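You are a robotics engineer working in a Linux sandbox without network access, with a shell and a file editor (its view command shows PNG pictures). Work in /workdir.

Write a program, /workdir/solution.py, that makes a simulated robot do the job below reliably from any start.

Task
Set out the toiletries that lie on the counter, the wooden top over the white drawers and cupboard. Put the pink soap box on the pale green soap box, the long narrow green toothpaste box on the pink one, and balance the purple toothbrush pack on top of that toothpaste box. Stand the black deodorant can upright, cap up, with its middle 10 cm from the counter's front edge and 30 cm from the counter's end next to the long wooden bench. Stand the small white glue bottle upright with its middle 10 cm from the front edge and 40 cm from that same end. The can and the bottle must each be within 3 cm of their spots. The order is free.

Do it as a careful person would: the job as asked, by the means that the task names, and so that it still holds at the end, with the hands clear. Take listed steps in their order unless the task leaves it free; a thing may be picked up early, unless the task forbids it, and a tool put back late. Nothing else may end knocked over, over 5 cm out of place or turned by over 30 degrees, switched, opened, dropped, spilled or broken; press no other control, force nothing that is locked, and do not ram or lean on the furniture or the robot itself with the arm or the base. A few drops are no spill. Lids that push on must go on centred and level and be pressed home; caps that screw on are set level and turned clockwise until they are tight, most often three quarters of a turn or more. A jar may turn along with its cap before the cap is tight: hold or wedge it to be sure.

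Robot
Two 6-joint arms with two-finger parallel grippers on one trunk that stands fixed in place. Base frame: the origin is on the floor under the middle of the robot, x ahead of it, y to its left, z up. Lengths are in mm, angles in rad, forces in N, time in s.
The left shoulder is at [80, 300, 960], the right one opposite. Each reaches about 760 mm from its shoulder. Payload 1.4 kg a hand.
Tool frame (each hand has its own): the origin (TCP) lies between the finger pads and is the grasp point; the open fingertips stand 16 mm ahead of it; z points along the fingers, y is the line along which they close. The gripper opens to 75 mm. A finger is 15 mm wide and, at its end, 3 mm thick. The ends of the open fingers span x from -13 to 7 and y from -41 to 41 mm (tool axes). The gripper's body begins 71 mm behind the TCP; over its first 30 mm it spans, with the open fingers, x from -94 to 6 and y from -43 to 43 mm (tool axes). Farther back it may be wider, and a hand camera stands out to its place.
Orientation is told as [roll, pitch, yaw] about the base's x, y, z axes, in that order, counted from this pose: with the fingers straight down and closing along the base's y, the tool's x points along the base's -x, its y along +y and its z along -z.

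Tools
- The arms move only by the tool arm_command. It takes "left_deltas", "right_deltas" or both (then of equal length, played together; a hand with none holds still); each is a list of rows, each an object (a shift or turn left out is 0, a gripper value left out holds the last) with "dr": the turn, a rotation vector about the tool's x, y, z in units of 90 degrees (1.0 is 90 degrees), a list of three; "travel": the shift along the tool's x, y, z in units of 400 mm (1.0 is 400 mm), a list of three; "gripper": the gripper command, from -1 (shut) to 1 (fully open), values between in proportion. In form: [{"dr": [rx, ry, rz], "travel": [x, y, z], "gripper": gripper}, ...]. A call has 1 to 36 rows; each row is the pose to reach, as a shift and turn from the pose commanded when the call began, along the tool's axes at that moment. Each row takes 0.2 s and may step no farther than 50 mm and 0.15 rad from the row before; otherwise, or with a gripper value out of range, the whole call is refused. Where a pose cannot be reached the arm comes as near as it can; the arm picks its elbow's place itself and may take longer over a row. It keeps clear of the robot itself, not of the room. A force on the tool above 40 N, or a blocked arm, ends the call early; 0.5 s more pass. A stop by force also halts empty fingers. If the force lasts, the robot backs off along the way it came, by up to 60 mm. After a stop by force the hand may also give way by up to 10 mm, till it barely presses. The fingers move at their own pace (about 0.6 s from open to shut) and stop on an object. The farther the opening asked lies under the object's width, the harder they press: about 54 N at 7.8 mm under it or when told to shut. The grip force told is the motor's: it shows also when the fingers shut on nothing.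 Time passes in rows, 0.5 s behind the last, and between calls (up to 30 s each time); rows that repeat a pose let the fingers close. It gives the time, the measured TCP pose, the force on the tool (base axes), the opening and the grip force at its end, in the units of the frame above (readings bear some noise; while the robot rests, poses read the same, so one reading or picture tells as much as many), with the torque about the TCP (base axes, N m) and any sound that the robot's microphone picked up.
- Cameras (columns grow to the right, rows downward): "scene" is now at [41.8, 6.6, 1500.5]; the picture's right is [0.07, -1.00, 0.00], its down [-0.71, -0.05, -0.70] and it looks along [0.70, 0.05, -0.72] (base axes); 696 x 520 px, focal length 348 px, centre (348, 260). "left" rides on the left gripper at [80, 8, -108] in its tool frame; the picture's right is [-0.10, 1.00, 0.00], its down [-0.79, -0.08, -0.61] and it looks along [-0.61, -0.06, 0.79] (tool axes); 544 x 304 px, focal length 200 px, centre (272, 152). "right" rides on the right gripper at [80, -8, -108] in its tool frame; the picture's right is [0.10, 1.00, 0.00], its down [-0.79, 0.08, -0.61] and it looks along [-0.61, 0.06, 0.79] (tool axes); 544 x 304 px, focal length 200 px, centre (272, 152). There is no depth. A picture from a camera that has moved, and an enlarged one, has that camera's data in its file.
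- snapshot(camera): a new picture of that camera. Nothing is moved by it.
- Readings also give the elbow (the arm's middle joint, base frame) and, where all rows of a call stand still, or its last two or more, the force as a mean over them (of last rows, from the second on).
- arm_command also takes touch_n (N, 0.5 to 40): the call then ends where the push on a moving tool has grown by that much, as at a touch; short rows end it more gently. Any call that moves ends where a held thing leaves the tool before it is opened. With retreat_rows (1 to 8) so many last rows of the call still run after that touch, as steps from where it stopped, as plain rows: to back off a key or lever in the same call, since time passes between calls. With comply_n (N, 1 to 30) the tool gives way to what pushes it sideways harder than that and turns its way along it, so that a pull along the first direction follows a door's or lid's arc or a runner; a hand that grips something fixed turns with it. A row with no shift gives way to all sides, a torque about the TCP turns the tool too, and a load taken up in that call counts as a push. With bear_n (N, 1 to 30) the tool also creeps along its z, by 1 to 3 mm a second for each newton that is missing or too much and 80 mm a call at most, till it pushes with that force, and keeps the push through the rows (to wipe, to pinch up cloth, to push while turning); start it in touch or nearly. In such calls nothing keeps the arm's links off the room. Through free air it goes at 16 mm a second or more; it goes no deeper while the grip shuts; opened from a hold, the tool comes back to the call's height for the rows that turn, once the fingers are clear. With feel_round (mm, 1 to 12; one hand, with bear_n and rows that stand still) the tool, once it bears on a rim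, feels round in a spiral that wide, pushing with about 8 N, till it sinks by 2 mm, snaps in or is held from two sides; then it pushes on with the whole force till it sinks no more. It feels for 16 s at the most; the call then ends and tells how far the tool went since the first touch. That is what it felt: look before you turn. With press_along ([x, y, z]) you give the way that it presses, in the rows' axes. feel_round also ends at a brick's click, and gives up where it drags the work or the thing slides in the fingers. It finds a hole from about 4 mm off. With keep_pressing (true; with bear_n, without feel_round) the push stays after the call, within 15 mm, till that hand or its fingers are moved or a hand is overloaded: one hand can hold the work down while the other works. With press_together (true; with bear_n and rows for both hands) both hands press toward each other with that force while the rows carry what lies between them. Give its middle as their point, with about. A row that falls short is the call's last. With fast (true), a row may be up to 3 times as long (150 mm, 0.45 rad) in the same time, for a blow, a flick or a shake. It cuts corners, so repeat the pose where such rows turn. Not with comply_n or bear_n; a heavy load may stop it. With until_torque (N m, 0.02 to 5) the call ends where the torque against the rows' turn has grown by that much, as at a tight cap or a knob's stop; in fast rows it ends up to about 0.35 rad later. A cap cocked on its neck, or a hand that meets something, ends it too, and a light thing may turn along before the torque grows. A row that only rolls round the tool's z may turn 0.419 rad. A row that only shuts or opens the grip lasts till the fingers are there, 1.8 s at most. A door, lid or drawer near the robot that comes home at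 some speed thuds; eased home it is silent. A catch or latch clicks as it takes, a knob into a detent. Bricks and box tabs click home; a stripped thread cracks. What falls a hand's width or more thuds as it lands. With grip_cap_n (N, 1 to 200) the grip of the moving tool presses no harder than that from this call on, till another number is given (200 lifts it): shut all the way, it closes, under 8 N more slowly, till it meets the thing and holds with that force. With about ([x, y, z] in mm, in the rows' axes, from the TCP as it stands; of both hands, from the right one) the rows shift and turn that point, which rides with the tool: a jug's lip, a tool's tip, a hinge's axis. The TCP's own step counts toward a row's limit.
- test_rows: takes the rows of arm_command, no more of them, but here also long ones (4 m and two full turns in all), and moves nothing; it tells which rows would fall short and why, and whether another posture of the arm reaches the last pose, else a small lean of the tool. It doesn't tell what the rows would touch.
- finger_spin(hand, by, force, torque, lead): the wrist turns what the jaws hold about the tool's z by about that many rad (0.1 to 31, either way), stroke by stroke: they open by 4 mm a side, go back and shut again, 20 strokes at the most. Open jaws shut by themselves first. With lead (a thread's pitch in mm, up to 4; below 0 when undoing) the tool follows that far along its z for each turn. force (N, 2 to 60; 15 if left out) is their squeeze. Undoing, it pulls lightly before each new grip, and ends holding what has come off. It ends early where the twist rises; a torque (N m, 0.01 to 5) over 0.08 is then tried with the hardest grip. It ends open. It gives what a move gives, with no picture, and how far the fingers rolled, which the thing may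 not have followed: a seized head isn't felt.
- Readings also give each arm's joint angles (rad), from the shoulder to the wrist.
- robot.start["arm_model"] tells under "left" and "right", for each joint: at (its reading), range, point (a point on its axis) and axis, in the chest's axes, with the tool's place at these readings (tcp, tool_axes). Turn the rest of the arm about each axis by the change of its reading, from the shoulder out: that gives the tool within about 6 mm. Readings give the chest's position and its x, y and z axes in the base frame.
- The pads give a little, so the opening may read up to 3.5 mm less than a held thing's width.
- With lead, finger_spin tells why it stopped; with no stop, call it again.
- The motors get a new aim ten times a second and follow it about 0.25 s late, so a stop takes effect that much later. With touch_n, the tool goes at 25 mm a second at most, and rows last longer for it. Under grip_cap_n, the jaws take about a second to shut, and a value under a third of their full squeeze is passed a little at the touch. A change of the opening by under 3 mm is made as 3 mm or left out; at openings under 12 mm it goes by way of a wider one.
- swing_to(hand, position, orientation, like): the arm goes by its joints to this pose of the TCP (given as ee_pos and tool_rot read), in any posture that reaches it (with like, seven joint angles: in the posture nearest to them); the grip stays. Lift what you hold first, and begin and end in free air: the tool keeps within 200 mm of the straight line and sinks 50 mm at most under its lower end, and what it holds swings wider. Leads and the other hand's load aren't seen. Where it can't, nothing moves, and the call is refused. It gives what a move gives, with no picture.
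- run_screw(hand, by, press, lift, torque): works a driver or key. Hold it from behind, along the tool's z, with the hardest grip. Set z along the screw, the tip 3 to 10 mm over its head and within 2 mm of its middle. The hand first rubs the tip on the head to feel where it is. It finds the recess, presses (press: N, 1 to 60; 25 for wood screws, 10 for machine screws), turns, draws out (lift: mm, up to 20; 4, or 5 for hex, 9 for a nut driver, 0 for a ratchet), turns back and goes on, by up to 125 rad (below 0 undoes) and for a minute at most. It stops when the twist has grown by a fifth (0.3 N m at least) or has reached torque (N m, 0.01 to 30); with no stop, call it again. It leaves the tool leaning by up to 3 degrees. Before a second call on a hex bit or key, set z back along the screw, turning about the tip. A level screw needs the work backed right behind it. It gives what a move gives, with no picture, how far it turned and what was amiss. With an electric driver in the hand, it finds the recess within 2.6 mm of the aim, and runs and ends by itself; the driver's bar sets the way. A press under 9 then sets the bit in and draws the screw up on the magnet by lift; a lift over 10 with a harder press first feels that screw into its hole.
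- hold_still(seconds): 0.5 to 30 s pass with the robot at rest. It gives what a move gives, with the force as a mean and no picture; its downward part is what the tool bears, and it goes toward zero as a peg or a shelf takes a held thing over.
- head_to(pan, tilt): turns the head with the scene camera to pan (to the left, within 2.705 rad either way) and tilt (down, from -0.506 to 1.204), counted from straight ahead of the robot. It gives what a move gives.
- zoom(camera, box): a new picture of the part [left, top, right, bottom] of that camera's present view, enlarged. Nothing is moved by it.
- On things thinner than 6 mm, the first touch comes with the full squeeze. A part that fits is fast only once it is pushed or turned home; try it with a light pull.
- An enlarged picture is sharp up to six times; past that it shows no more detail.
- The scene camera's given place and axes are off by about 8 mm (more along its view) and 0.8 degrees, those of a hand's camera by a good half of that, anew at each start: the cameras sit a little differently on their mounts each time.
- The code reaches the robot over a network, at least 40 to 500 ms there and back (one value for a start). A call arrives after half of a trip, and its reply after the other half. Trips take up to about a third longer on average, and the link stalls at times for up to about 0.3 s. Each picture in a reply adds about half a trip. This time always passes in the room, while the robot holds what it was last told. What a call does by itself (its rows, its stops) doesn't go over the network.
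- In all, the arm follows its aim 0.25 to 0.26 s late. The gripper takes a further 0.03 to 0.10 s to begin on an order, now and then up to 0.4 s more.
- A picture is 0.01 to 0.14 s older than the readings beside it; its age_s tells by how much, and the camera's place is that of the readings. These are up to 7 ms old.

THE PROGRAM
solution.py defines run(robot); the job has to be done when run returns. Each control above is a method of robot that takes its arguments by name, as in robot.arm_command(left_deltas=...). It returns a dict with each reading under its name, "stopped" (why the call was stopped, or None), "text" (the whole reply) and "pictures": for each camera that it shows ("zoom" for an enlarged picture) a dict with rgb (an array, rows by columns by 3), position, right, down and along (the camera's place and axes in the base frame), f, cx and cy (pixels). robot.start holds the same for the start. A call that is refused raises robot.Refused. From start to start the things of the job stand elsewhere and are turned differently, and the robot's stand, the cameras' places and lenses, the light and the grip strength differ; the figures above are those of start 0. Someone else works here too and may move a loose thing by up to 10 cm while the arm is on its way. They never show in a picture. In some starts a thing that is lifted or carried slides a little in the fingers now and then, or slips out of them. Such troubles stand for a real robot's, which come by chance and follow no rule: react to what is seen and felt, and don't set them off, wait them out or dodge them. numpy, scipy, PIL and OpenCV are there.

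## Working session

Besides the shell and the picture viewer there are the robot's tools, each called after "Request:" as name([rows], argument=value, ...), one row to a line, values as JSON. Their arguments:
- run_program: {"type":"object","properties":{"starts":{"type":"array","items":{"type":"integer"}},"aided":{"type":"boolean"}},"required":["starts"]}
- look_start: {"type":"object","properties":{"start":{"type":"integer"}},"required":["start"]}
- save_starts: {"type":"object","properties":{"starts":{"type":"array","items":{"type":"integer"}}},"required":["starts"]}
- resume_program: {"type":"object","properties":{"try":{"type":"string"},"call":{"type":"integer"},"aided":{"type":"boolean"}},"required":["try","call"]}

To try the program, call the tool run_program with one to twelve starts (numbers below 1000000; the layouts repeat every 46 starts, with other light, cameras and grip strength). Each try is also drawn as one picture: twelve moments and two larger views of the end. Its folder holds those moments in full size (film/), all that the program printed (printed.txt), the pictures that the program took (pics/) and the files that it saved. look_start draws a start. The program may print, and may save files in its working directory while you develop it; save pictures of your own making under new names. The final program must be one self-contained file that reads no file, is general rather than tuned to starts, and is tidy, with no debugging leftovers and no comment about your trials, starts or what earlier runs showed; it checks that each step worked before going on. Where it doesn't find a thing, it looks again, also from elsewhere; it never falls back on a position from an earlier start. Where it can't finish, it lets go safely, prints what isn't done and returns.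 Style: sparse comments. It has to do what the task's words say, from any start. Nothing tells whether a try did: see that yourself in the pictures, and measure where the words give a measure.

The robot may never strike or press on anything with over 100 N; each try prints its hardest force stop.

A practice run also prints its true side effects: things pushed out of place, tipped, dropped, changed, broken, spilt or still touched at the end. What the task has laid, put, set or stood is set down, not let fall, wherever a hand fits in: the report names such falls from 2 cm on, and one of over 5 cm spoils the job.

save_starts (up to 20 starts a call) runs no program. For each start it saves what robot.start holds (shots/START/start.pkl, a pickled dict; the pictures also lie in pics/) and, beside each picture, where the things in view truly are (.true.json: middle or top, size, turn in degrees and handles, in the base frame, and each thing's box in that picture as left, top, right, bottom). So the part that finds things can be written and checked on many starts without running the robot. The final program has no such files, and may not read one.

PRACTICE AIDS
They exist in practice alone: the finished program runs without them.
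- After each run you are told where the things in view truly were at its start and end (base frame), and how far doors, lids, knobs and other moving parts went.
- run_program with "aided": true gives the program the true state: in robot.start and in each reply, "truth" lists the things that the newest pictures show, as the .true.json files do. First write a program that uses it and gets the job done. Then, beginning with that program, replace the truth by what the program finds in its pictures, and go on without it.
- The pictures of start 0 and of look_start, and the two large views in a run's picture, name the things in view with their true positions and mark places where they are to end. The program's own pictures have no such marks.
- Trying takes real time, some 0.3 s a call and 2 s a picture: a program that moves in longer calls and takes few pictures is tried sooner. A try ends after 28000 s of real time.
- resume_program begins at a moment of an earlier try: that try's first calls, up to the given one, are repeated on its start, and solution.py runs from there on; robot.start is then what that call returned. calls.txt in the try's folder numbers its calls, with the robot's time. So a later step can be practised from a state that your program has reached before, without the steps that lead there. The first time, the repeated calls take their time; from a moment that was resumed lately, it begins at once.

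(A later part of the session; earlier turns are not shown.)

```bash
cd /workdir && cat src/3_arm.py src/4_plan.py
```

```text
# -------------------------------------------------------------------- arms

UPPER_ARM, FOREARM, BEND, WRIST, TOOL = 264.0, 252.25, 0.2402, 73.9, np.array([44.0, 0, 166.4])
# Joints: swivel, shoulder, elbow, wrist pitch, wrist yaw, roll.
LOWEST = np.array([-2.4, -1.4, 0.45, -1.52, -1.38, -2.03])
HIGHEST = np.array([2.4, 2.0, 2.8, 1.52, 1.38, 2.03])
RESERVE = np.array([0.05, 0.05, 0.17, 0.07, 0.07, 0.07])
PLAY = np.radians([0.25, 0.4, 0.3, 0.42, 0.39, 0.31])
WIDEST = 75.0


class Setback(Exception):
    """A step did not work."""


class GiveUp(Exception):
    """The job cannot be finished."""


def finger_points(opening):
    sections = ((16, -2, 3.5), (4, -13, 7), (-8, -25, 12), (-20, -38, 18), (-32, -58, 25), (-44, -88, 28), (-62, -88, 24))
    return np.array([(x, opening / 2 + y, z) for z, back, thickness in sections
                     for x in np.linspace(7, back, 2 + int((7 - back) / 22)) for y in (0 if z > -10 else 3, thickness)])


def hand_points(opening):
    """Balls (x, y, z, radius) that mark out the gripper and its camera, in the tool's axes."""
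    finger = finger_points(opening)
    hard = np.concatenate([finger, finger * [1, -1, 1], np.stack(combos(np.linspace(6, -92, 5), np.linspace(-44, 44, 7), -64), 1),
                           np.stack(combos((6, -92), (-44, 0, 44), -82), 1)])
    balls = [(-44, 0, -100, 30), (-44, 0, -130, 30), (-44, 0, -160, 30), (-78, 0, -92, 16), (86, 0, -117, 20)]
    return np.concatenate([np.pad(hard, ((0, 0), (0, 1))), balls, [(x, 0, -118, 7) for x in (0, 22, 44, 66)]])


class Fingers(Thing):
    """The outline that the open fingers show to their own camera."""

    def __init__(self):
        super().__init__("fingers", (0, 0, 0))
        self.p, self.R = np.zeros(3), np.eye(3)

    def edges(self, eye):
        outline = np.array([[-45, 3.1, -27.8], [-20, 0.9, -1.2], [-2, 0, 13.8], [6.5, 0.9, 15.8], [6.8, 3.8, 15.6],
                            [7, 5.4, 6], [7, 8.7, -12], [7, 15.9, -29.3]]) + [0, WIDEST / 2, 0]
        return self.placed(np.concatenate([polyline(outline), polyline(outline * [1, -1, 1])]))


class Arm:
    """'offset' leads from the tool's pose as read to its pose in the map; 'held' is a thing in the tool's axes."""

    def __init__(self, robot, name):
        self.robot, self.name, self.reading = robot, name, robot.start
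        self.side = 1.0 if name == "left" else -1.0
        self.base = np.array([60, 300 * self.side, 960.0])
        self.parked = np.array([1.15 * self.side, -0.35, 1.75, 1.2, 0, 0])
        self.offset, self.lead, self.caution = np.zeros(6), np.zeros(6), 1.0
        self.looked_from = self.mount = self.held = self.width = None

    def read(self):
        angles = self.reading[self.name + "_tool_rot"]
        return Pose(np.array(self.reading[self.name + "_ee_pos"], float), Rotation.from_euler("xyz", angles).as_matrix() @ DOWN)

    def opening(self):
        return self.reading[self.name + "_gripper_width"]

    def holds(self):
        """Whether something is between the fingers. A grip that has gone slack is shut again first."""
        if self.reading[self.name + "_gripper_force"] < 3:
            self.grip(0)
        return self.opening() > 8

    def mapped(self, read):
        return Pose(read.p + self.offset[:3], turn(self.offset[3:]) @ read.R)

    def unmapped(self, pose):
        return Pose(pose.p - self.offset[:3], turn(-self.offset[3:]) @ pose.R)

    def pose(self):
        return self.mapped(self.read())

    def load(self):
        """The held thing in the map."""
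        return self.held.at(*(self.pose() * self.held))

    def joints(self, pose):
        pose = self.unmapped(pose)
        wrist = pose.p - pose.R @ TOOL - self.base
        swivel = np.arctan2(wrist[..., 1], wrist[..., 0])
        M = rz(-swivel) @ pose.R
        pitch = np.arctan2(M[..., 0, 2], M[..., 2, 2]) % (2 * np.pi)
        out, up = norm(wrist[..., :2]) - 20 - WRIST * np.sin(pitch), wrist[..., 2] - WRIST * np.cos(pitch)
        bend = np.arccos(np.clip((out ** 2 + up ** 2 - UPPER_ARM ** 2 - FOREARM ** 2) / (2 * UPPER_ARM * FOREARM), -1, 1))
        shoulder = np.arctan2(out, up) - np.arctan2(FOREARM * np.sin(bend), UPPER_ARM + FOREARM * np.cos(bend))
        return np.stack([swivel, shoulder, bend + BEND, pitch - shoulder - bend - BEND,
                         -np.arcsin(np.clip(M[..., 1, 2], -1, 1)), np.arctan2(M[..., 1, 0], M[..., 1, 1])], -1)

    def links(self, q):
        """Shoulder, elbow, wrist pitch and wrist yaw joint, and the axes of the link that ends in the last."""
        swivel, pitch = rz(q[..., 0]), q[..., 1:4].sum(-1)
        shoulder = self.base + 20 * swivel[..., 0]
        elbow = shoulder + UPPER_ARM * (swivel @ ry(q[..., 1]))[..., 2]
        wrist = elbow + FOREARM * (swivel @ ry(q[..., 1] + q[..., 2] - BEND))[..., 2]
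        axes = swivel @ ry(pitch)
        return shoulder, elbow, wrist, wrist + WRIST * axes[..., 2], axes

    def tool(self, q):
        *_, yaw_joint, axes = self.links(q)
        R = axes @ rx(q[..., 4]) @ rz(q[..., 5])
        return self.mapped(Pose(yaw_joint + R @ TOOL, R))

    def strain(self, pose, reserve=1.0):
        """How awkward the pose is for the arm; infinite where it is out of reach."""
        q = self.joints(pose)
        slack = np.minimum(q - LOWEST, HIGHEST - q) - reserve * RESERVE
        cost = np.exp(-np.maximum(slack, 0) / 0.15).sum(-1) + q ** 2 @ [0.3, 0, 0, 0, 0.3, 0.1]
        return np.where(slack.min(-1) > 0, cost, np.inf)

    def balls(self, pose, opening, held=None):
        """Middles and radii of balls that mark out the arm, its hand and what that holds."""
        shoulder, elbow, wrist, yaw_joint, axes = self.links(self.joints(pose))
        arm = np.stack([shoulder + (elbow - shoulder) * t for t in (0.5, 0.75, 1)]
                       + [elbow + (wrist - elbow) * t for t in (0.2, 0.4, 0.6, 0.8, 1)]
                       + [(wrist + yaw_joint) / 2] + [yaw_joint - axes[..., 0] * d for d in (55, 80, -40)], -2)
        hand = hand_points(opening)
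        if held:
            hand = np.concatenate([hand, np.pad(held.placed(held.skin()), ((0, 0), (0, 1)))])
        points = np.concatenate([pose.placed(hand[:, :3]), arm + self.offset[:3]], -2)
        return points, np.append(hand[:, 3], [42, 45, 52, 48, 42, 42, 42, 45, 45, 36, 36, 28])

    def clearance(self, pose, solids, opening, held=None):
        return gap(*self.balls(pose, opening, held), solids)

    def command(self, rows, **options):
        self.reading = self.robot.arm_command(**{self.name + "_deltas": rows}, **options)
        return self.reading["stopped"]

    def follow(self, path):
        """Runs through these joint angles. Friction makes a joint trail its aim, so the aim leads it."""
        for part in np.array_split(path, 1 + len(path) // 17):
            q = self.joints(self.pose())
            aims, part = [q + self.lead], [(q + part[0]) / 2, *part]
            for change, goal in zip(np.diff([q, *part], axis=0), part):
                play = PLAY * [1, norm((self.links(goal)[2] - self.base)[:2]) / 270, 1, 1, 1, 1]
                self.lead = np.clip(self.lead + 4 * change, -play, play)
                aims.append(goal + self.lead)
            poses = self.unmapped(self.tool(np.array(aims)))
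            steps = poses.pick(0).inverse() * poses.pick(slice(1, None))
            stopped = self.command([{"travel": (p / 400).tolist(), "dr": (turn_of(R) / (np.pi / 2)).tolist()}
                                    for p, R in zip(*steps)])
            self.lead = np.clip(aims[-1] - self.joints(self.pose()), -play, play)
            if self.reading[self.name + "_wrist_force"][2] > 10:
                self.command([{}] * 5, comply_n=1.5)
                stopped = stopped or f"the {self.name} hand came down on something"
            if stopped:
                raise Setback(stopped)
            if self.miss(self.tool(part[-1])) > 30:
                raise Setback(f"the {self.name} arm fell short")

    def miss(self, goal):
        return norm(self.pose().p - goal.p) + 40 * norm(turn_of(self.pose().R.T @ goal.R))

    def glide(self, goal, step=7, within=None):
        """Goes straight to the pose; with a tolerance, it makes up for what the soft joints leave over."""
        for _ in range(3 if within else 1):
            if within and self.miss(goal) < within:
                break
            start = self.pose()
            swing = turn_of(goal.R @ start.R.T)
            t = np.linspace(0, 1, 2 + int(max(norm(goal.p - start.p) / step, norm(swing) / 0.08)))[1:, None]
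            self.follow(self.joints(Pose(start.p + t * (goal.p - start.p), turn(t * swing) @ start.R)))

    def touch_down(self):
        """Creeps down until what the hand holds bears on something; False if it doesn't within some centimetres."""
        height = np.inf
        for _ in range(4):
            stopped = self.command([{}] * 6, bear_n=1.5, press_along=(-UP @ self.pose().R).tolist())
            if stopped:
                raise Setback(stopped)
            before, height = height, self.pose().p[2]
            if before - height < 3:
                return True
        return False

    def sweep(self, stations, step):
        """Joint angles along straight legs through the stations, at most a step of the tool apart."""
        stations, path = np.array(stations), []
        for a, b in zip(stations, stations[1:]):
            poses = self.tool(np.linspace(a, b, 21))
            widest = max(norm(np.diff(poses.p, axis=0)).max(), 300 * norm(turn_of(poses.R[1:] @ inv(poses.R[:-1]))).max())
            path.append(np.linspace(a, b, 2 + int(20 * widest / step))[1:])
        return np.concatenate(path)

    def route(self, goal, solids):
        start, lift = self.joints(self.pose()), np.array([0, -1.0, 0, 0, 0, 0])
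        first, last = self.clearance(self.tool(np.array([start, goal])), solids, self.opening(), self.held) - 2
        ways = [[]] + [way for u in (0.1, 0.2, 0.35, 0.55)
                       for way in ([(start + goal) / 2 + u * lift], [start + u * lift, goal + u * lift])]
        for spread in np.linspace(0.05, 0.4, 80):
            vias = np.array([start, goal]) + RANDOM.uniform(0, 0.6, (2, 1)) * lift + RANDOM.normal(0, spread, (2, 6))
            ways.append(np.clip(vias, LOWEST + RESERVE, HIGHEST - RESERVE))
        for vias in ways:
            poses = self.tool(self.sweep([start, *vias, goal], 12))
            steps = np.arange(len(poses.p))
            needed = np.minimum(22, np.minimum(first + 1.5 * steps, last + 1.5 * steps[::-1]))
            if (self.clearance(poses, solids, self.opening(), self.held) > needed).all():
                return [start, *vias, goal]
        raise Setback(f"the {self.name} arm has no free way")

    def travel(self, goal, solids):
        self.follow(self.sweep(self.route(goal, solids), 26))

    def grip(self, opening, **options):
        self.command([{"gripper": 2 * opening / WIDEST - 1}] * 2, **options)

    def release(self):
        self.grip(min(WIDEST, self.opening() + 30))
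        self.glide(backed_off(self.pose()), step=10)

    def view(self):
        """What the hand's camera sees past the fingers, in the tool's axes."""
        view = View(self.robot.snapshot(camera=self.name)["pictures"][self.name])
        view.pose = self.mount
        finger = finger_points(self.opening())
        for part in (finger, finger * [1, -1, 1], CORNERS * [50, 44, 13] + [-43, 0, -69]):
            view.cover(part, 3)
        return view

    def find_mount(self):
        """Measures the camera's place on the hand by the open fingers."""
        pictures = [self.robot.snapshot(camera=self.name)["pictures"][self.name],
                    self.robot.zoom(camera=self.name, box=[181, 90, 363, 192])["pictures"]["zoom"]]
        views = [View(picture) for picture in pictures]
        self.mount = self.read().inverse() * views[0].pose
        for view, scale, stages in zip(views, (1.0, 0.3), ([(16, 1500), (4, 0)], [(6, 100), (4, 0)])):
            view.pose = self.mount
            spread = scale * np.array([4, 4, 4, 0.006, 0.006, 0.006])
            view.pose = align(view, [Fingers()], [], self.mount.p, spread, stages)[0].inverse() * self.mount
            if view.support(Fingers())[0] > 0.5:
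                self.mount = view.pose


# ---------------------------------------------------------------- planning

Grasps = namedtuple("Grasps", "pick grip cost")
Goals = namedtuple("Goals", "pose cost")
Plan = namedtuple("Plan", "arm pick goal cost")
Shove = namedtuple("Shove", "thing contact normal stroke outcome")
HOVER = 60.0


def way_out(pose):
    """The way by which the open fingers come and go."""
    direction = 0.6 * UP - pose.R[..., 2]
    return unit(direction - pose.R[..., 1] * (direction * pose.R[..., 1]).sum(-1)[..., None])


def backed_off(pose, distance=HOVER):
    return pose.shifted(distance * way_out(pose))


def grip_width(thing):
    return 2 * thing.parts[1][1][1] if isinstance(thing, Pack) else 2 * thing.footing()[1][1]


def opening_for(thing):
    return min(WIDEST, grip_width(thing) + 30)


def tip_depth(R, opening):
    """How far the lowest corner of the fingertips lies under the TCP."""
    tips = np.stack(combos((-2, 7), (-opening / 2 - 3.5, opening / 2 + 3.5), 16), 1)
    return -(R[..., 2, :] @ tips.T).min(-1)


def grasps(thing, count=5000):
    """Random grasps: the tool as it picks the thing, and in the thing's axes once the jaws have squared it."""
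    heading, (length, _, height) = thing.footing()
    bottom, top = thing.heights()
    heading = heading + np.pi * RANDOM.integers(0, 2, count)
    reaching = RANDOM.random(count) < (0.4 if isinstance(thing, Pack) else 0.1)
    tilt = np.where(reaching, RANDOM.uniform(-0.9, -0.78, count), RANDOM.uniform(-1, 1, count))
    lean = RANDOM.uniform(-0.3, 0.3, count) * RANDOM.choice([0, 0.5, 1], count)
    offset = np.where(reaching, -RANDOM.power(1.5, count), RANDOM.uniform(-1, 1, count))
    offset *= 14 if isinstance(thing, Bottle) else 0.8 * length - 10
    cost = np.abs(lean) / 0.06 + (lean / 0.15) ** 2 + (offset / (0.3 * length)) ** 2 + 0.5 * tilt ** 2
    level = thing.p[2] - 4 + RANDOM.uniform(0, 1, count) * max(height - 25, 0)
    if isinstance(thing, Bottle) and height > length:
        askew = RANDOM.uniform(-np.pi / 2, np.pi / 2, count)
        heading, tilt, lean, offset = heading + askew, 1.4 * tilt, 0 * lean, 0 * offset
        cost = np.sin(askew) ** 2 * (2 if thing.symmetry else 0)
        level = bottom + 2 * thing.parts[0][1][2] * RANDOM.uniform(0.45, 0.65, count)
    square, R = rz(heading) @ ry(tilt) @ DOWN, rz(heading) @ rx(lean) @ ry(tilt) @ DOWN
    p = thing.p + offset[:, None] * rz(heading)[..., 0]
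    p[:, 2] = np.maximum(level, bottom + tip_depth(R, opening_for(thing)) + (4 if isinstance(thing, Pack) else 6))
    p[:, :2] -= 5 * R[:, :2, 2]
    bite = top - p[:, 2] + tip_depth(square, 0) - grip_width(thing) / 2 * np.abs(lean)
    cost = np.where(bite > min(0.55 * (top - bottom), 32), cost, np.inf)
    squared = Pose(thing.p + apply(square @ inv(R), p - thing.p), square)
    return Grasps(Pose(p, R), thing.pose().inverse() * squared, cost)


def ease(arm, pose, opening, reserve=1.0, loaded=False):
    """The cost of working at the poses, by the joints and the height over the counter alone."""
    before, reserve = pose.shifted(UP * 0.75 * HOVER) if loaded else pose, reserve * arm.caution
    cost = np.maximum(arm.strain(pose, reserve), arm.strain(before, reserve)) + 0.3 * arm.strain(backed_off(pose), reserve)
    ok = np.isfinite(cost)
    hand = hand_points(opening)
    heights = pose.p[ok, 2:] + pose.R[ok, 2] @ hand[:, :3].T - hand[:, 3] - TOP
    spare = ((heights + 2) / (4 + 0.05 * norm(hand[:, :3] - UP * 16))).min(-1)
    cost[ok] += np.where(spare > reserve, 2 * np.exp(2 - 2 * np.maximum(spare, 1)), np.inf)
    return cost


def crowding(arm, pose, opening, solids, reserve=1.0):
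    """The cost of the nearness of other things at the poses and on the way out."""
    room = np.min([arm.clearance(backed_off(pose, d), solids, opening) - 0.08 * d for d in (0, HOVER / 2, HOVER)], 0)
    return np.where(room > 1 + 2 * reserve, 8 * np.exp(-np.maximum(room, 0) / 8), np.inf)


def hand_gap(pose, opening, thing):
    hand = hand_points(opening)
    return gap(pose.placed(hand[:, :3]), hand[:, 3], thing.solids())


def cheapest(cost, extra, batch=150, batches=10):
    """The index with the least cost plus extra(indices), which is slow and never negative; None if there is none."""
    order = np.argsort(cost)[:np.isfinite(cost).sum()]
    if len(order) > batch * batches:
        order = order[np.unique(np.geomspace(batch, batch + len(order) - 1, batch * batches).round().astype(int)) - batch]
    best, least = None, np.inf
    for start in range(0, len(order), batch):
        indices = order[start:start + batch]
        if cost[indices[0]] + 0.3 > least:
            break
        total = cost[indices] + extra(indices)
        if total.min() < least:
            best, least = indices[total.argmin()], total.min()
    return best, least


def least_costly(plans):
    return min(filter(None, plans), key=lambda plan: plan.cost, default=None)


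def plan_move(arm, thing, goals, solids):
    """The best grasp with which the arm can bring the thing to one of the goals, or None."""
    options, opening = grasps(thing), opening_for(thing)
    pick_cost = options.cost + ease(arm, options.pick, opening)
    usable = np.flatnonzero(np.isfinite(pick_cost))[:800]
    g, k = combos(usable, np.flatnonzero(np.isfinite(goals.cost)))
    if len(g) > 40000:
        g, k = RANDOM.permutation(np.stack([g, k], 1))[:40000].T
    place = goals.pose.pick(k) * options.grip.pick(g)

    def extra(i):
        pick = options.pick.pick(g[i])
        cost = crowding(arm, pick, opening, solids) + crowding(arm, place.pick(i), opening, solids)
        return np.where(hand_gap(pick, opening, thing) > 1, cost, np.inf)

    best, cost = cheapest(pick_cost[g] + goals.cost[k] + ease(arm, place, opening, loaded=True), extra)
    return None if best is None else Plan(arm, options.pick.pick(g[best]), goals.pose.pick(k[best]), cost)


def plan_place(arm, goals, solids):
    """The best of the goals for what the arm holds, or None."""
    opening = min(WIDEST, arm.opening() + 30)
    for reserve, lift in ((0.7, 0), (0.3, 0), (0.1, 0), (0.1, 6), (0.1, 12)):
        poses = goals.pose.shifted(UP * lift)
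        place = poses * arm.held.pose().inverse()
        best, _ = cheapest(goals.cost + ease(arm, place, opening, reserve, loaded=True),
                           lambda i: crowding(arm, place.pick(i), opening, solids, reserve))
        if best is not None:
            return poses.pick(best)
    return None


def vantage(arm, view, pose, base, solids):
    """A pose above this one from which the hand's view, in the tool's axes, shows the base past the held thing."""
    aside = np.concatenate([np.zeros((1, 3)), lathe([(0, 35), (0, 70)])[::3]])
    poses = Pose(pose.p + aside + UP * 0.75 * HOVER, np.tile(pose.R, (len(aside), 1, 1)))
    shown = view.shows(poses.inverse().placed(base.grid(8).reshape(-1, 3))).mean(-1)
    free = np.isfinite(arm.strain(poses, 0.5)) & (arm.clearance(poses, solids, arm.opening(), arm.held) > 22)
    return poses.pick(np.argmax(np.where(free, shown - norm(aside) / 350, -1)))


def free_goals(thing, pose, cost, others, least=5):
    room = gap(pose.placed(thing.skin()), 0.0, solids_of(others))
    return Goals(pose, np.where(room > least, cost + 3 * np.exp(-np.maximum(room - least, 0) / 8), np.inf))


def stack_goals(thing, support, others):
    """On the middle of the support, best in line with it."""
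    askew, rest = np.arange(48) * np.pi / 24, thing.rest()
    p = thing.resting(support.p, rest, support.heights()[1]).p
    pose = Pose(np.tile(p, (len(askew), 1)), rz(support.footing()[0] + askew) @ rest)
    cost = (8 if isinstance(thing, Pack) else 4) * np.abs(np.sin(askew))
    return free_goals(thing, pose, cost, [other for other in others if other.heights()[1] > support.heights()[1] + 1], 1)


def spot_goals(thing, spot, others):
    shifts = np.concatenate([np.zeros((1, 3)), lathe([(0, 9), (0, 17)])[::3]])
    i, yaw = combos(np.arange(len(shifts)), np.arange(36) * np.pi / 18)
    p = thing.resting(spot, np.eye(3), TOP).p + shifts[i]
    return free_goals(thing, Pose(p, rz(yaw)), (norm(shifts[i]) / 4) ** 2, others)


def spare_goals(thing, rest, counter, others, count=400):
    """Free places on the counter's front half, the nearer to the thing the better."""
    places = counter.grid(10, inset=70).reshape(-1, 3)
    places = RANDOM.permutation(places[places[:, 0] < counter.p[0] - 40])[:count]
    p = places + UP * (thing.resting((0, 0), rest, TOP).p[2] - TOP)
    pose = Pose(p, rz(RANDOM.uniform(-np.pi, np.pi, count)) @ rest)
    room = gap(pose.placed(thing.skin()), 0.0, solids_of(others))
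    return Goals(pose, np.where(room > 25, norm(p - thing.p) / 200 + (60 - room) / 12, np.inf))


def nearby_goals(goal):
    shifts = np.concatenate([np.zeros((1, 3)), lathe([(0, 12)])[::4]])
    i, yaw = combos(np.arange(len(shifts)), np.linspace(-0.2, 0.2, 5))
    return Goals(Pose(goal.p + shifts[i], rz(yaw) @ goal.R), norm(shifts[i]) / 6 + 10 * np.abs(yaw))


def outlook(arms, thing, goals, solids):
    """A quick estimate of the cost of a move to the goals, as a function of where the thing lies."""
    options, opening, tables = grasps(thing, 2000), opening_for(thing), []
    grips = np.flatnonzero(np.isfinite(options.cost))
    k = np.argsort(goals.cost)[:min(32, np.isfinite(goals.cost).sum())]
    for arm in arms if len(k) else []:
        place = goals.pose.pick(k[None]) * options.grip.pick(grips[:, None])
        cost = goals.cost[k] + ease(arm, place, opening, loaded=True)
        g = np.flatnonzero(np.isfinite(cost.min(1)))[:400]
        cost = options.cost[grips[g]] + cost[g].min(1) + crowding(arm, place.pick((g, cost[g].argmin(1))), opening, solids)
        tables.append((arm, thing.pose().inverse() * options.pick.pick(grips[g]), cost))

    def effort(at):
        costs = [np.inf]
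        for arm, picks, cost in tables:
            picks = at.pose() * picks
            costs.append(cheapest(cost + ease(arm, picks, opening), lambda i: crowding(arm, picks.pick(i), opening, solids), 25, 2)[1])
        return min(costs)

    return effort


def shoves(thing, counter, solids):
    """Ways to slide the thing with the shut fingertips against one of its sides."""
    heading, (length, width, _) = thing.footing()
    axis, options = rz(heading)[:, 0], []
    for side, along, distance in product(range(4), (-0.7, -0.55, -0.3, 1e-3, 0.3, 0.55, 0.7), (45, 80, 120, 160)):
        normal = rz(heading + side * np.pi / 2)[:, 0]
        if side % 2:
            contact = thing.p + normal * (grip_width(thing) / 2 + 3) + along * length * axis
            pivot = thing.p - axis * 0.46 * length / along
            angle = distance / (np.cross(UP, contact - pivot) @ -normal)
            if abs(angle) < 0.9:
                options.append((contact, normal, [twist(np.append(np.zeros(3), UP * angle * t), pivot) for t in (0, 0.3, 0.6, 1)]))
        elif abs(along) < 0.1:
            options.append((thing.p + normal * length, normal, [Pose(-normal * distance * t, np.eye(3)) for t in (0, 0.3, 0.6, 1)]))
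    for contact, normal, motions in options:
        stages = [thing.at(*(motion * thing)) for motion in motions]
        room = gap(np.array([stage.placed(thing.skin()) for stage in stages]), 0.0, solids)
        if room.min() >= min(10, room[0] - 1) and counter.from_middle(stages[-1].p) < 0.85:
            yield Shove(thing, contact, normal, motions[-1].placed(contact[None])[0] - contact, stages[-1])


def plan_shove(arms, shove, solids, count=3000):
    """The best pose of a hand at the start of the shove, or None."""
    thing, stroke, plans = shove.thing, shove.stroke - 8 * shove.normal, []
    for arm in arms:
        bearing = np.arctan2(*(shove.contact - arm.base)[1::-1]) + RANDOM.normal(0, 0.25, count)
        pitch, shallow = RANDOM.uniform(0, 1.2, count), RANDOM.choice([0, 0, 0.25, 0.5], count)
        R = rz(bearing) @ ry(-pitch) @ DOWN @ rz(RANDOM.uniform(-1.9, 1.9, count))
        sink = (1.25 - shallow) * thing.footing()[1][2]
        slope = R[:, :, 2] @ shove.normal / -R[:, 2, 2] + RANDOM.uniform(0, 0.8, count)
        touch = Pose(shove.contact + (4 + sink * np.maximum(slope, 0))[:, None] * shove.normal - apply(R, [2.5, 0, 16]), R)
        touch.p[:, 2] = thing.heights()[1] - sink + tip_depth(R, 0)
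        cost = ease(arm, touch, 0, 0.5) + ease(arm, touch.shifted(stroke), 0, 0.5) / 2 + 2 * pitch ** 2 + 8 * shallow

        def extra(i):
            way = Pose(touch.p[i] + np.linspace(0, 1, 6)[:, None, None] * stroke, R[i] + np.zeros((6, 1, 1, 1)))
            room = np.where(hand_gap(touch.pick(i), 0, thing) > -1, arm.clearance(way, solids, 0).min(0), 0)
            return np.where(room > 10, crowding(arm, touch.pick(i), 0, solids) + 8 * np.exp(-np.abs(room) / 15), np.inf)

        best, least = cheapest(cost, extra, 25, 4)
        plans.append(None if best is None else Plan(arm, touch.pick(best), touch.pick(best).shifted(stroke), least))
    return least_costly(plans)


def search_shoves(arms, thing, counter, solids, effort):
    """The cheapest series of shoves after which the effort is finite: its whole cost, first shove and that one's plan."""
    def guess(at):
        axis = rz(at.footing()[0])[:, 0]
        reach = min(norm(at.p - arm.base) - 150 * abs(axis @ unit(at.p - arm.base)) for arm in arms)
        return 22 + max(reach - 400, 0) / 12 + (60 - gap(at.placed(at.skin()), 0.0, solids)) / 12

    def expand(at, spent, first):
        for shove in shoves(at, counter, solids):
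            rest = effort(shove.outcome)
            heappush(heap, (spent + 8 + min(rest, guess(shove.outcome)), next(serial), spent, rest, shove, None, first))

    heap, serial, expanded = [], count_up(), 0
    expand(thing, 0, None)
    for _ in range(250):
        if not heap:
            break
        total, _, spent, rest, shove, plan, first = heappop(heap)
        if plan is None:
            plan = plan_shove(arms, shove, solids)
            if plan:
                heappush(heap, (total + plan.cost - 4, next(serial), spent + 4 + plan.cost, rest, shove, plan, first or (shove, plan)))
        elif rest < np.inf:
            return (spent + rest, *first)
        elif expanded < 5:
            expanded += 1
            expand(shove.outcome, spent, first)
    return np.inf, None, None


def squared(held):
    """The thing in the tool's axes once the jaws have turned and pushed it square between them."""
    R = held.R
    if held.symmetry or abs(R[1, 2]) < 0.5:
        axis = np.abs(R[1]).argmax() if held.symmetry else None
        across = R[:, axis] * np.sign(R[1, axis]) if held.symmetry else unit([0, 1, 0] - R[:, 2] * R[1, 2])
        if type(held) is not Bottle or across[1] > 0.9:
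            R = Rotation.align_vectors([[0, 1, 0]], [across])[0].as_matrix() @ R
    return held.at(held.p * [1, 0, 1], R)
```

```bash
cd /workdir && cat src/5_job.py
```

```text
# ----------------------------------------------------------------- the job

# What each thing goes on, or how far it stands from the front edge and from the end at the bench.
TARGETS = {"can": (100, 300), "glue": (100, 400), "pink": "green", "paste": "pink", "pack": "paste"}
WORDS = {"pink": "pink soap box", "green": "green soap box", "paste": "toothpaste box", "pack": "toothbrush pack",
         "can": "deodorant can", "glue": "glue bottle"}
SQUEEZE = {"pink": 20, "paste": 20, "pack": 15, "can": 40, "glue": 15}
HEAD_AIMS = ((0.15, 0.85), (0.0, 0.75), (0.35, 0.95), (-0.2, 0.9))
ROOM = [Solid(UP * (TOP - 500), np.eye(3), np.array([2000, 2000, 500.0])),
        Solid(UP * 1300, np.eye(3), np.array([130, 130, 400.0]), True)]
HARD = 14.0
ROUNDS = 40


class Job:
    def __init__(self, robot):
        self.robot = robot
        self.arms = [Arm(robot, "left"), Arm(robot, "right")]
        self.models, self.things = make_things(), {}
        self.counter = self.head = self.witness = None
        self.tries = Tally()

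    def others(self, *names):
        return [thing for thing in self.things.values() if thing.name not in names]

    def solids(self):
        return ROOM + solids_of(self.others())

    def note(self, name, thing):
        self.things.pop(name, None)
        if thing:
            self.things[name] = thing

    def carrier(self):
        return next((arm for arm in self.arms if arm.held), None)

    def bare(self, name):
        return not any(map(self.things[name].carries, self.others(name)))

    def missing(self):
        held = [arm.held.name for arm in self.arms if arm.held]
        return [thing for name, thing in self.models.items() if name not in self.things and name not in held]

    # Seeing

    def close_up(self, points, margin):
        uv = self.head.project(points)
        half = min(((uv.max(0) - uv.min(0) + 2 * margin) / self.head.size).max(), 1.0) * self.head.size / 2
        middle = np.clip((uv.max(0) + uv.min(0)) / 2, half, self.head.size - half)
        box = np.concatenate([middle - half, middle + half]).round().astype(int).tolist()
        view = View(self.robot.zoom(camera="scene", box=box)["pictures"]["zoom"])
        view.pose = self.head.pose
        for arm in self.arms:
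            view.cover_balls(*arm.balls(arm.pose(), arm.opening(), arm.held))
        return view

    def counter_view(self):
        return self.close_up(self.counter.placed(CORNERS * self.counter.half), 14)

    def aim_head(self, pan, tilt):
        """Finds the counter from this pose of the head, and ties the head's camera to it."""
        self.robot.head_to(pan=pan, tilt=tilt)
        head = View(self.robot.snapshot(camera="scene")["pictures"]["scene"])
        known, self.head, self.counter = self.counter, head, find_counter(head)[0]
        view = self.counter_view()
        counter, fix = find_counter(view)
        view.pose = fix * view.pose
        found = view.support(counter)[0] > 0.75
        self.counter = known or (counter if found else None)
        if found:
            head.pose = self.counter.pose() * counter.pose().inverse() * view.pose
        return found

    def find_view(self, aims):
        if not any(self.aim_head(*aim) for aim in aims):
            raise GiveUp("the counter was not found")

    def inspect(self, thing):
        """The thing's pose from an enlarged picture."""
        view, others = self.close_up(thing.placed(CORNERS * thing.half), 25), self.others(thing.name)
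        guesses = [thing]
        if thing.name == "glue" and thing.R[2, 2] > 0.5:
            guesses += [thing.at(thing.p, rz(yaw) @ thing.R) for yaw in np.arange(1, 6) * np.pi / 6]
        fitted = [refit(view, guess, others, 4, 3 / thing.half[:2].max(), 18) for guess in guesses]
        thing = max(fitted, key=lambda guess: view.support(guess, others)[0])
        return cap_first(view, thing, others) if thing.name == "can" else thing

    def recheck(self, view, thing):
        """The thing's pose by the head's view, or None if it has gone."""
        name, others = thing.name, self.others(thing.name)
        hidden = view.support(thing, others)[1] < 12
        if hidden and not thing.doubted:
            return thing
        seen = refit(view, thing, others, 4, 4 / thing.half.max(), 8)
        if rating(view, seen, others) < 0.6 and name not in BYSTANDERS:
            wider = refit(view, thing, others, 12, 8 / thing.half.max(), 24)
            seen = wider if rating(view, wider, others) > rating(view, seen, others) + 0.1 else seen
        value = rating(view, seen, others)
        if thing.doubted or (value < 0.6 and name not in BYSTANDERS):
            rival = find_things(view, self.counter, [thing], others, self.witness).get(name)
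            bar = value * agreement(self.witness, seen, others) + (-0.05 if thing.doubted else 0.1)
            if rival and rating(view, rival, others) * agreement(self.witness, rival, others) > max(bar, 0.3):
                return self.inspect(rival)
        if hidden and self.carrier():
            return (self.witness and self.search(self.witness, name)) or thing.at(*thing.pose())
        if value < 0.25:
            return None
        if value > rating(view, thing, others) + 0.1 and name not in BYSTANDERS:
            return self.inspect(seen)
        return thing.at(*(thing if type(thing) is Bottle and norm(seen.p - thing.p) < 6 else seen).pose())

    def survey(self):
        """Checks the map against the head's picture, and looks for what has left its place."""
        view = self.counter_view()
        view.classify(self.counter)
        for name, thing in sorted(self.things.items(), key=lambda item: -item[1].p[2]):
            if thing.doubted or not self.carrier():
                self.note(name, self.recheck(view, thing))
        for name, thing in sorted(self.things.items(), key=lambda item: item[1].p[2]):
            if not any(base.carries(thing) for base in [self.counter, *self.others(name)]):
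                del self.things[name]
        found = find_things(view, self.counter, self.missing(), self.others(), self.witness)
        self.things.update(found)
        self.things.update({name: self.inspect(thing) for name, thing in found.items() if name not in BYSTANDERS})
        self.witness = None

    def search(self, view, name):
        """The thing, if a hand's view shows it clearly."""
        view.classify(self.counter)
        found = find_things(view, self.counter, [self.models[name]], self.others(name)).get(name)
        return found if found and rating(view, found, self.others(name)) > 0.45 else None

    def lost(self):
        return [thing.name for thing in self.missing() if thing.name not in BYSTANDERS]

    def scout(self):
        """Looks for lost things with the head turned another way, then with the hands' cameras."""
        self.find_view(RANDOM.permutation(HEAD_AIMS).tolist())
        self.survey()
        for arm, swivel in product(self.arms, (0.1, -0.35, -0.8)):
            if self.lost():
                with suppress(Setback):
                    arm.travel(np.array([swivel * arm.side, 0.05, 1.2, 1.4, 0, 0]), self.solids())
                    view = self.look(arm)
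                    for name in self.lost():
                        self.note(name, self.search(view, name))
                self.withdraw(arm)

    def find_held(self, arm, view):
        """Follows the held thing's slide in the fingers, and masks it in the view."""
        name = arm.held.name
        if not arm.holds():
            raise Setback(f"the {WORDS[name]} slipped out")
        arm.held = refit_held(view, arm.held)
        if (view.support(arm.held)[0] < 0.6 or abs(arm.opening() - arm.width) > 4) and self.tries["put down", name] < 2:
            self.put_down(arm)
            raise Setback(f"the {WORDS[name]} was badly held")
        for hull in arm.held.hulls:
            view.cover(arm.held.placed(hull), 3)

    def locate(self, arm, view, doubt, skipped):
        """Fits the hand's view to the map: a score, the hand's pose, and the things that don't fit, the worst first."""
        hand, marks = arm.pose(), [self.counter, *self.others(*BYSTANDERS, *skipped)]
        view.pose = hand * arm.mount
        spread = doubt * np.array([8, 8, 6, 0.04, 0.04, 0.04])
        stages = [(int(6 + 28 * doubt), int(3000 * doubt)), (8, 200), (4, 0)]
        hand = align(view, marks, self.others(*[mark.name for mark in marks]), hand.p, spread, stages)[0].inverse() * hand
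        view.pose = hand * arm.mount
        fits = {mark.name: view.support(mark, self.others()) for mark in [self.counter, *self.others(*BYSTANDERS)]}
        misfits = {name: count * (0.8 - share) for name, (share, count) in fits.items() if name != "counter"}
        score = sum(max(count * (share - 0.6), -30 if name == "counter" else -3) for name, (share, count) in fits.items())
        return score - 2 * doubt, hand, sorted((name for name in misfits if misfits[name] > 4), key=misfits.get, reverse=True)

    def look(self, arm):
        """Measures where the hand is in the map, and returns its view there."""
        view, q = arm.view(), arm.joints(arm.pose())
        if arm.held:
            self.find_held(arm, view)
        fits = []
        for doubt in (1.5 if arm.looked_from is None else min(1.0, 0.15 + norm(q - arm.looked_from) / 2), 1.8):
            fits.append(self.locate(arm, view, doubt, []))
            if fits[-1][2]:
                fits.append(self.locate(arm, view, doubt, fits[-1][2][:1]))
            score, hand, amiss = max(fits, key=lambda fit: fit[0])
            if score > 28 or (score > 5 and not amiss):
                break
        view.pose = hand * arm.mount
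        if score > 0:
            arm.offset, arm.looked_from = np.append(hand.p - arm.read().p, turn_of(hand.R @ arm.read().R.T)), q
        for name in amiss:
            if self.bare(name) and view.support(self.things[name], self.others())[1] >= 25:
                self.track(view, name, insist=False)
        if score <= 0:
            raise Setback("the hand's camera does not bear the map out")
        return view

    def track(self, view, name, insist=True):
        """The thing as the hand sees it now."""
        thing, others = self.things[name], self.others(name)
        seen = refit(view, thing, others, 3, 2 / thing.half.max(), 10)
        share, count = view.support(seen, others)
        if count >= 12 and share >= 0.7:
            self.things[name] = seen
        elif count >= 12 and share < 0.55 and (insist or self.tries["doubted", name] < 2):
            thing.doubted, self.witness = True, view
            self.tries["doubted", name] += 1
            raise Setback(f"the {WORDS[name]} is not where it was seen")
        return self.things[name]

    # Moving

    def lose(self, arm):
        """Notes that the held thing is now somewhere under the hand."""
        thing, arm.held = arm.load(), None
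        self.things[thing.name] = thing.resting(thing.p, thing.settled(), TOP)
        self.things[thing.name].doubted = True

    def withdraw(self, arm):
        """Parks an empty hand; one that holds something stays over the counter."""
        if arm.held and not arm.holds():
            self.lose(arm)
        if arm.held:
            self.find_held(arm, arm.view())
            if arm.clearance(arm.pose(), self.solids(), arm.opening(), arm.held) < 10:
                arm.glide(arm.pose().shifted(UP * 35))
        elif norm(arm.joints(arm.pose()) - arm.parked) > 0.2:
            if arm.clearance(arm.pose(), self.solids(), arm.opening()) < 12:
                arm.glide(backed_off(arm.pose(), 45))
            arm.travel(arm.parked, self.solids())

    def approach(self, arm, name, pose, opening, last_look):
        """Brings the hand over the pose, which goes with the thing, and returns the pose as last seen."""
        relative = self.things[name].pose().inverse() * pose
        arm.grip(opening, grip_cap_n=SQUEEZE[name])
        arm.travel(arm.joints(backed_off(pose)), self.solids())
        for _ in range(4):
            pose = self.track(self.look(arm), name).pose() * relative
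            both = Pose(pose.p[None], pose.R[None])
            if not np.isfinite(ease(arm, both, opening, 0) + crowding(arm, both, opening, solids_of(self.others(name)), 0)):
                raise Setback(f"the {WORDS[name]} cannot be reached that way")
            waiting = backed_off(pose, last_look)
            if norm(arm.pose().p - waiting.p) < 4:
                break
            arm.glide(waiting, within=2.5)
        return pose

    def fetch(self, name, plan):
        arm, thing = plan.arm, self.things[name]
        flat = isinstance(thing, Pack)
        pose = self.approach(arm, name, plan.pick, opening_for(thing), 26 if flat else 38).shifted(UP * 5 * flat)
        arm.glide(pose, within=2.2)
        if min(arm.miss(pose), arm.miss(pose.shifted(-UP * 5))) > 7:
            raise Setback(f"the fingers do not get round the {WORDS[name]}")
        thing = self.track(self.look(arm), name)
        if flat:
            # The fingers narrow above the card, so that they take the blister and not the card's edges.
            arm.grip(28)
            arm.glide(arm.pose().shifted(UP * (pose.p[2] - 5 - arm.pose().p[2])), within=2.2)
        arm.grip(0)
        if not -7 < arm.opening() - grip_width(thing) < (13 if thing.name == "glue" else 8):
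            arm.grip(opening_for(thing))
            raise Setback(f"the grip on the {WORDS[name]} is wrong")
        arm.held, arm.width = squared(thing.at(*(arm.pose().inverse() * self.things.pop(name)))), arm.opening()
        arm.glide(backed_off(arm.pose()), step=10)

    def lower(self, arm, pose, firm):
        """Lowers the held thing: by feel onto the firm counter, by sight onto the stack, which a push might tip."""
        if firm:
            if not arm.touch_down() or arm.pose().p[2] > pose.p[2] + 22:
                return False
            arm.offset[2] += pose.p[2] - arm.pose().p[2]
            return True
        for _ in range(4):
            arm.glide(pose.shifted(-UP * 2.5), step=5)
            if norm((arm.pose().p - pose.p)[:2]) > 4.5:
                arm.glide(pose.shifted(UP * 12), within=2.5)
            elif arm.pose().p[2] < pose.p[2] + 2:
                break
        return arm.pose().p[2] < pose.p[2] + 8

    def set_down(self, arm, goals, base):
        """Sets the held thing down at one of the goals, which go with the base; False if none is in reach."""
        name, relative, chosen, firm = arm.held.name, base.pose().inverse() * goals.pose, None, base is self.counter
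        for _ in range(8):
            if chosen is None:
                view = arm.view()
                self.find_held(arm, view)
                goal = plan_place(arm, Goals(base.pose() * relative, goals.cost), solids_of(self.others()))
                if goal is None:
                    return False
                chosen, pose = base.pose().inverse() * goal, goal * arm.held.pose().inverse()
                above = pose.shifted(UP * 0.75 * HOVER) if firm else vantage(arm, view, pose, base, self.solids())
                arm.travel(arm.joints(above), self.solids())
            view = self.look(arm)
            base = base if firm else self.track(view, base.name, insist=self.counter.carries(base))
            goal = base.pose() * chosen
            pose = goal * arm.held.pose().inverse()
            if not np.isfinite(ease(arm, Pose(pose.p[None], pose.R[None]), arm.opening(), 0)):
                chosen = None
            elif arm.miss(pose.shifted(UP * 16)) < 5:
                break
            else:
                arm.glide(pose.shifted(UP * 16), within=2.5)
        else:
            raise Setback(f"the {WORDS[name]} does not come to rest over its place")
        if not self.lower(arm, pose, firm) or not arm.holds():
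            raise Setback(f"the {WORDS[name]} has not come down on its place")
        self.things[name], arm.held = arm.held.resting(arm.load().p, goal.R, base.heights()[1]), None
        arm.release()
        return True

    def put_down(self, arm):
        """Lowers the held thing by feel alone and lets it go: right where it is, if it is level and has room there."""
        thing, solids = arm.load(), solids_of(self.others())
        self.tries["put down", thing.name] += 1
        below = thing.resting(thing.p, thing.R, TOP)
        level = abs(thing.rest()[2] @ thing.R[2]) > 0.985
        if not (level and self.counter.from_middle(thing.p) < 0.9 and gap(below.placed(below.skin()), 0.0, solids) > 5):
            goal = plan_place(arm, self.spares(thing, thing.rest()), solids)
            if goal:
                arm.glide(arm.pose().shifted(UP * 30))
                arm.travel(arm.joints((goal * arm.held.pose().inverse()).shifted(UP * 0.75 * HOVER)), self.solids())
        if not any(arm.touch_down() for _ in range(5)):
            raise Setback(f"the {WORDS[thing.name]} does not come down")
        self.lose(arm)
        arm.release()

    def shove(self, shove, plan):
        arm, name = plan.arm, shove.thing.name
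        arm.glide(self.approach(arm, name, plan.pick, 0, 28), within=3)
        self.things[name], shove.outcome.doubted = shove.outcome, True
        arm.glide(arm.pose().shifted(plan.goal.p - plan.pick.p))
        arm.glide(arm.pose().shifted(UP * 45 - 6 * unit(shove.stroke)))

    # Deciding

    def done(self, name):
        thing, target = self.things.get(name), TARGETS.get(name)
        if thing is None or target is None:
            return thing is not None
        if isinstance(target, str):
            return self.done(target) and self.things[target].carries(thing) and self.things[target].from_middle(thing.p) < 0.55
        return thing.R[2, 2] > 0.9 and norm((thing.p - self.counter.spot(*target))[:2]) < 24

    def undone(self):
        return [name for name in TARGETS if not self.done(name)]

    def ready(self, name):
        return not isinstance(TARGETS[name], str) or self.done(TARGETS[name])

    def imagine(self, thing):
        other = copy.copy(self)
        other.things = {**self.things, thing.name: thing}
        return other

    def when_due(self, name):
        """The scene as it will be once what goes under the thing has been stacked."""
        if self.ready(name):
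            return self
        scene = self.when_due(TARGETS[name])
        under = scene.things[TARGETS[name]]
        plan = scene.best_move(under)
        return scene.imagine(under.at(*(plan.goal if plan else scene.goals(under).pose.pick(0))))

    def goals(self, thing):
        target, others = TARGETS[thing.name], self.others(thing.name)
        if isinstance(target, str):
            return stack_goals(thing, self.things[target], others)
        return spot_goals(thing, self.counter.spot(*target), others)

    def spares(self, thing, rest):
        """Places that keep clear of the other things and of the spots."""
        reserved = [self.models[name].resting(self.counter.spot(*target), np.eye(3), TOP)
                    for name, target in TARGETS.items() if not isinstance(target, str) and name != thing.name]
        return spare_goals(thing, rest, self.counter, self.others(thing.name) + reserved)

    def best_move(self, thing, goals=None):
        others = self.others(thing.name)
        if any(map(thing.carries, others)):
            return None
        goals = goals or self.goals(thing)
        return least_costly(plan_move(arm, thing, goals, solids_of(others)) for arm in self.arms)

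    def outlook(self, thing, goals=None):
        return outlook(self.arms, thing, goals or self.goals(thing), solids_of(self.others(thing.name)))

    def good_spares(self, thing, onward):
        """Spare places, rated also by the cost of going on from them."""
        goals = self.spares(thing, thing.rest())
        best = np.argsort(goals.cost)[:min(80, np.isfinite(goals.cost).sum())]
        return Goals(goals.pose.pick(best), goals.cost[best] + [onward(thing.at(*goals.pose.pick(i))) for i in best])

    def detour(self, thing, onward):
        """The cheapest way to make the thing handy: its whole cost, and its first step (a shove, or None for a move) with a plan."""
        others = self.others(thing.name)
        if any(map(thing.carries, others)):
            return np.inf, None, None
        spares = self.good_spares(thing, onward)
        plan = self.best_move(thing, spares)
        ways = [(4 + plan.cost, None, plan) if plan else (np.inf, None, None)]
        if not thing.footing()[1].argmax() and self.counter.carries(thing):
            aside = self.outlook(thing, spares)
            ways.append(search_shoves(self.arms, thing, self.counter, solids_of(others), lambda at: min(onward(at), 4 + aside(at))))
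        return min(ways, key=lambda way: way[0])

    # Acting

    def deliver(self, arm):
        thing = arm.load()
        self.tries["deliver"] += 1
        if self.tries["deliver"] > 5:
            self.put_down(arm)
        elif not (self.ready(thing.name) and self.tries["deliver"] <= 3
                  and self.set_down(arm, self.goals(thing), self.things.get(TARGETS[thing.name], self.counter))):
            self.set_aside(arm)

    def set_aside(self, arm):
        thing = arm.load()
        if not any(self.set_down(arm, self.spares(thing, rest), self.counter) for rest in [thing.rest(), *thing.rests]):
            raise Setback(f"there is no place for the {WORDS[thing.name]}")

    def bring(self, name):
        plan = self.best_move(self.things[name])
        if plan:
            self.tries["deliver"] = 0
            self.fetch(name, plan)
            self.deliver(plan.arm)
        return bool(plan)

    def restage(self, name, plan):
        self.tries["deliver"] = 3
        self.fetch(name, plan)
        if not self.set_down(plan.arm, nearby_goals(plan.goal), self.counter):
            self.set_aside(plan.arm)

    def make_handy(self, name):
        """Moves a thing that will be hard to bring from where it lies; False if that needn't or can't be done now."""
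        thing, later = self.things[name], self.when_due(name)
        direct = later.best_move(thing)
        if (direct and (direct.cost < HARD or self.tries["moved", name])) or self.tries["moved", name] >= 7:
            return False
        onward = later.outlook(thing)
        cost, shove, plan = self.detour(thing, onward)
        if direct and cost > 1.5 * direct.cost:
            return False
        if later is not self and cost > 25 and not self.tries["idle"] and later.detour(thing, onward)[0] < cost - 5:
            return False
        if plan is None:
            return not direct and self.clear_way(name)
        self.tries["moved", name] += 1
        self.shove(shove, plan) if shove else self.restage(name, plan)
        return True

    def clear_way(self, name):
        """Sets aside one of the job's things that keeps this one from being moved."""
        thing = self.things[name]
        for other in sorted(self.others(name, "green", *BYSTANDERS), key=lambda other: norm(other.p - thing.p))[:3]:
            if self.tries["cleared", other.name] >= 2 or (self.done(other.name) and not self.tries["idle"]):
                continue
            spares = self.spares(other, other.rest())
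            if self.known(other.name):
                spares = self.good_spares(other, self.when_due(other.name).outlook(other) if not self.done(other.name) else lambda at: 0)
            near = np.maximum(300 - norm(spares.pose.p - thing.p), 0) / 20
            plan = self.best_move(other, Goals(spares.pose, spares.cost + near))
            if plan:
                scene = self.imagine(other.at(*plan.goal))
                later = scene.when_due(name)
                if later.best_move(thing) or scene.detour(thing, later.outlook(thing))[2]:
                    self.tries["cleared", other.name] += 1
                    self.restage(other.name, plan)
                    return True
        return False

    def known(self, name):
        return all(part in self.things for part in [name, *self.under(name)])

    def under(self, name):
        target = TARGETS.get(name)
        return [target, *self.under(target)] if isinstance(target, str) else []

    def advance(self):
        """Takes the next step; False if there is none."""
        if self.carrier():
            self.deliver(self.carrier())
            return True
        if self.lost() and self.tries["scout", len(self.lost())] < 2:
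            self.tries["scout", len(self.lost())] += 1
            self.scout()
        loose = [name for name in self.undone() if self.known(name)]
        return (any(self.bring(name) for name in loose if not self.under(name)) or any(map(self.make_handy, loose))
                or any(self.bring(name) for name in loose if self.under(name) and self.ready(name)))

    def prepare(self):
        for arm in self.arms:
            hand = arm.pose()
            if hand.p[2] < TOP + 100:
                arm.glide(hand.shifted([-10, 0, TOP + 115 - hand.p[2]]), step=25)
            arm.travel(arm.parked, ROOM)
            arm.grip(WIDEST)
            arm.find_mount()
        self.find_view(HEAD_AIMS)

    def work(self):
        for _ in range(ROUNDS):
            try:
                if self.counter is None:
                    self.prepare()
                for arm in self.arms:
                    self.withdraw(arm)
                    arm.caution = 0.6 ** self.tries["idle"]
                self.survey()
                if not self.undone():
                    return
                self.tries["idle"] = 0 if self.advance() else self.tries["idle"] + 1
                if self.tries["idle"] > 2:
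                    raise GiveUp("there is no way forward")
            except GiveUp:
                raise
            except Exception as setback:
                print("Trying again:", setback)
        raise GiveUp("too many steps went wrong")

    def let_go(self):
        for arm in self.arms:
            with suppress(Exception):
                if arm.held and arm.holds():
                    self.put_down(arm)
            with suppress(Exception):
                arm.grip(WIDEST)
                arm.held = None
                self.withdraw(arm)


def run(robot):
    job = Job(robot)
    try:
        job.work()
        print("All toiletries are set out.")
    except GiveUp as reason:
        job.let_go()
        print(f"Stopped, as {reason}. Not in place:", ", ".join(WORDS[name] for name in job.undone()))
```

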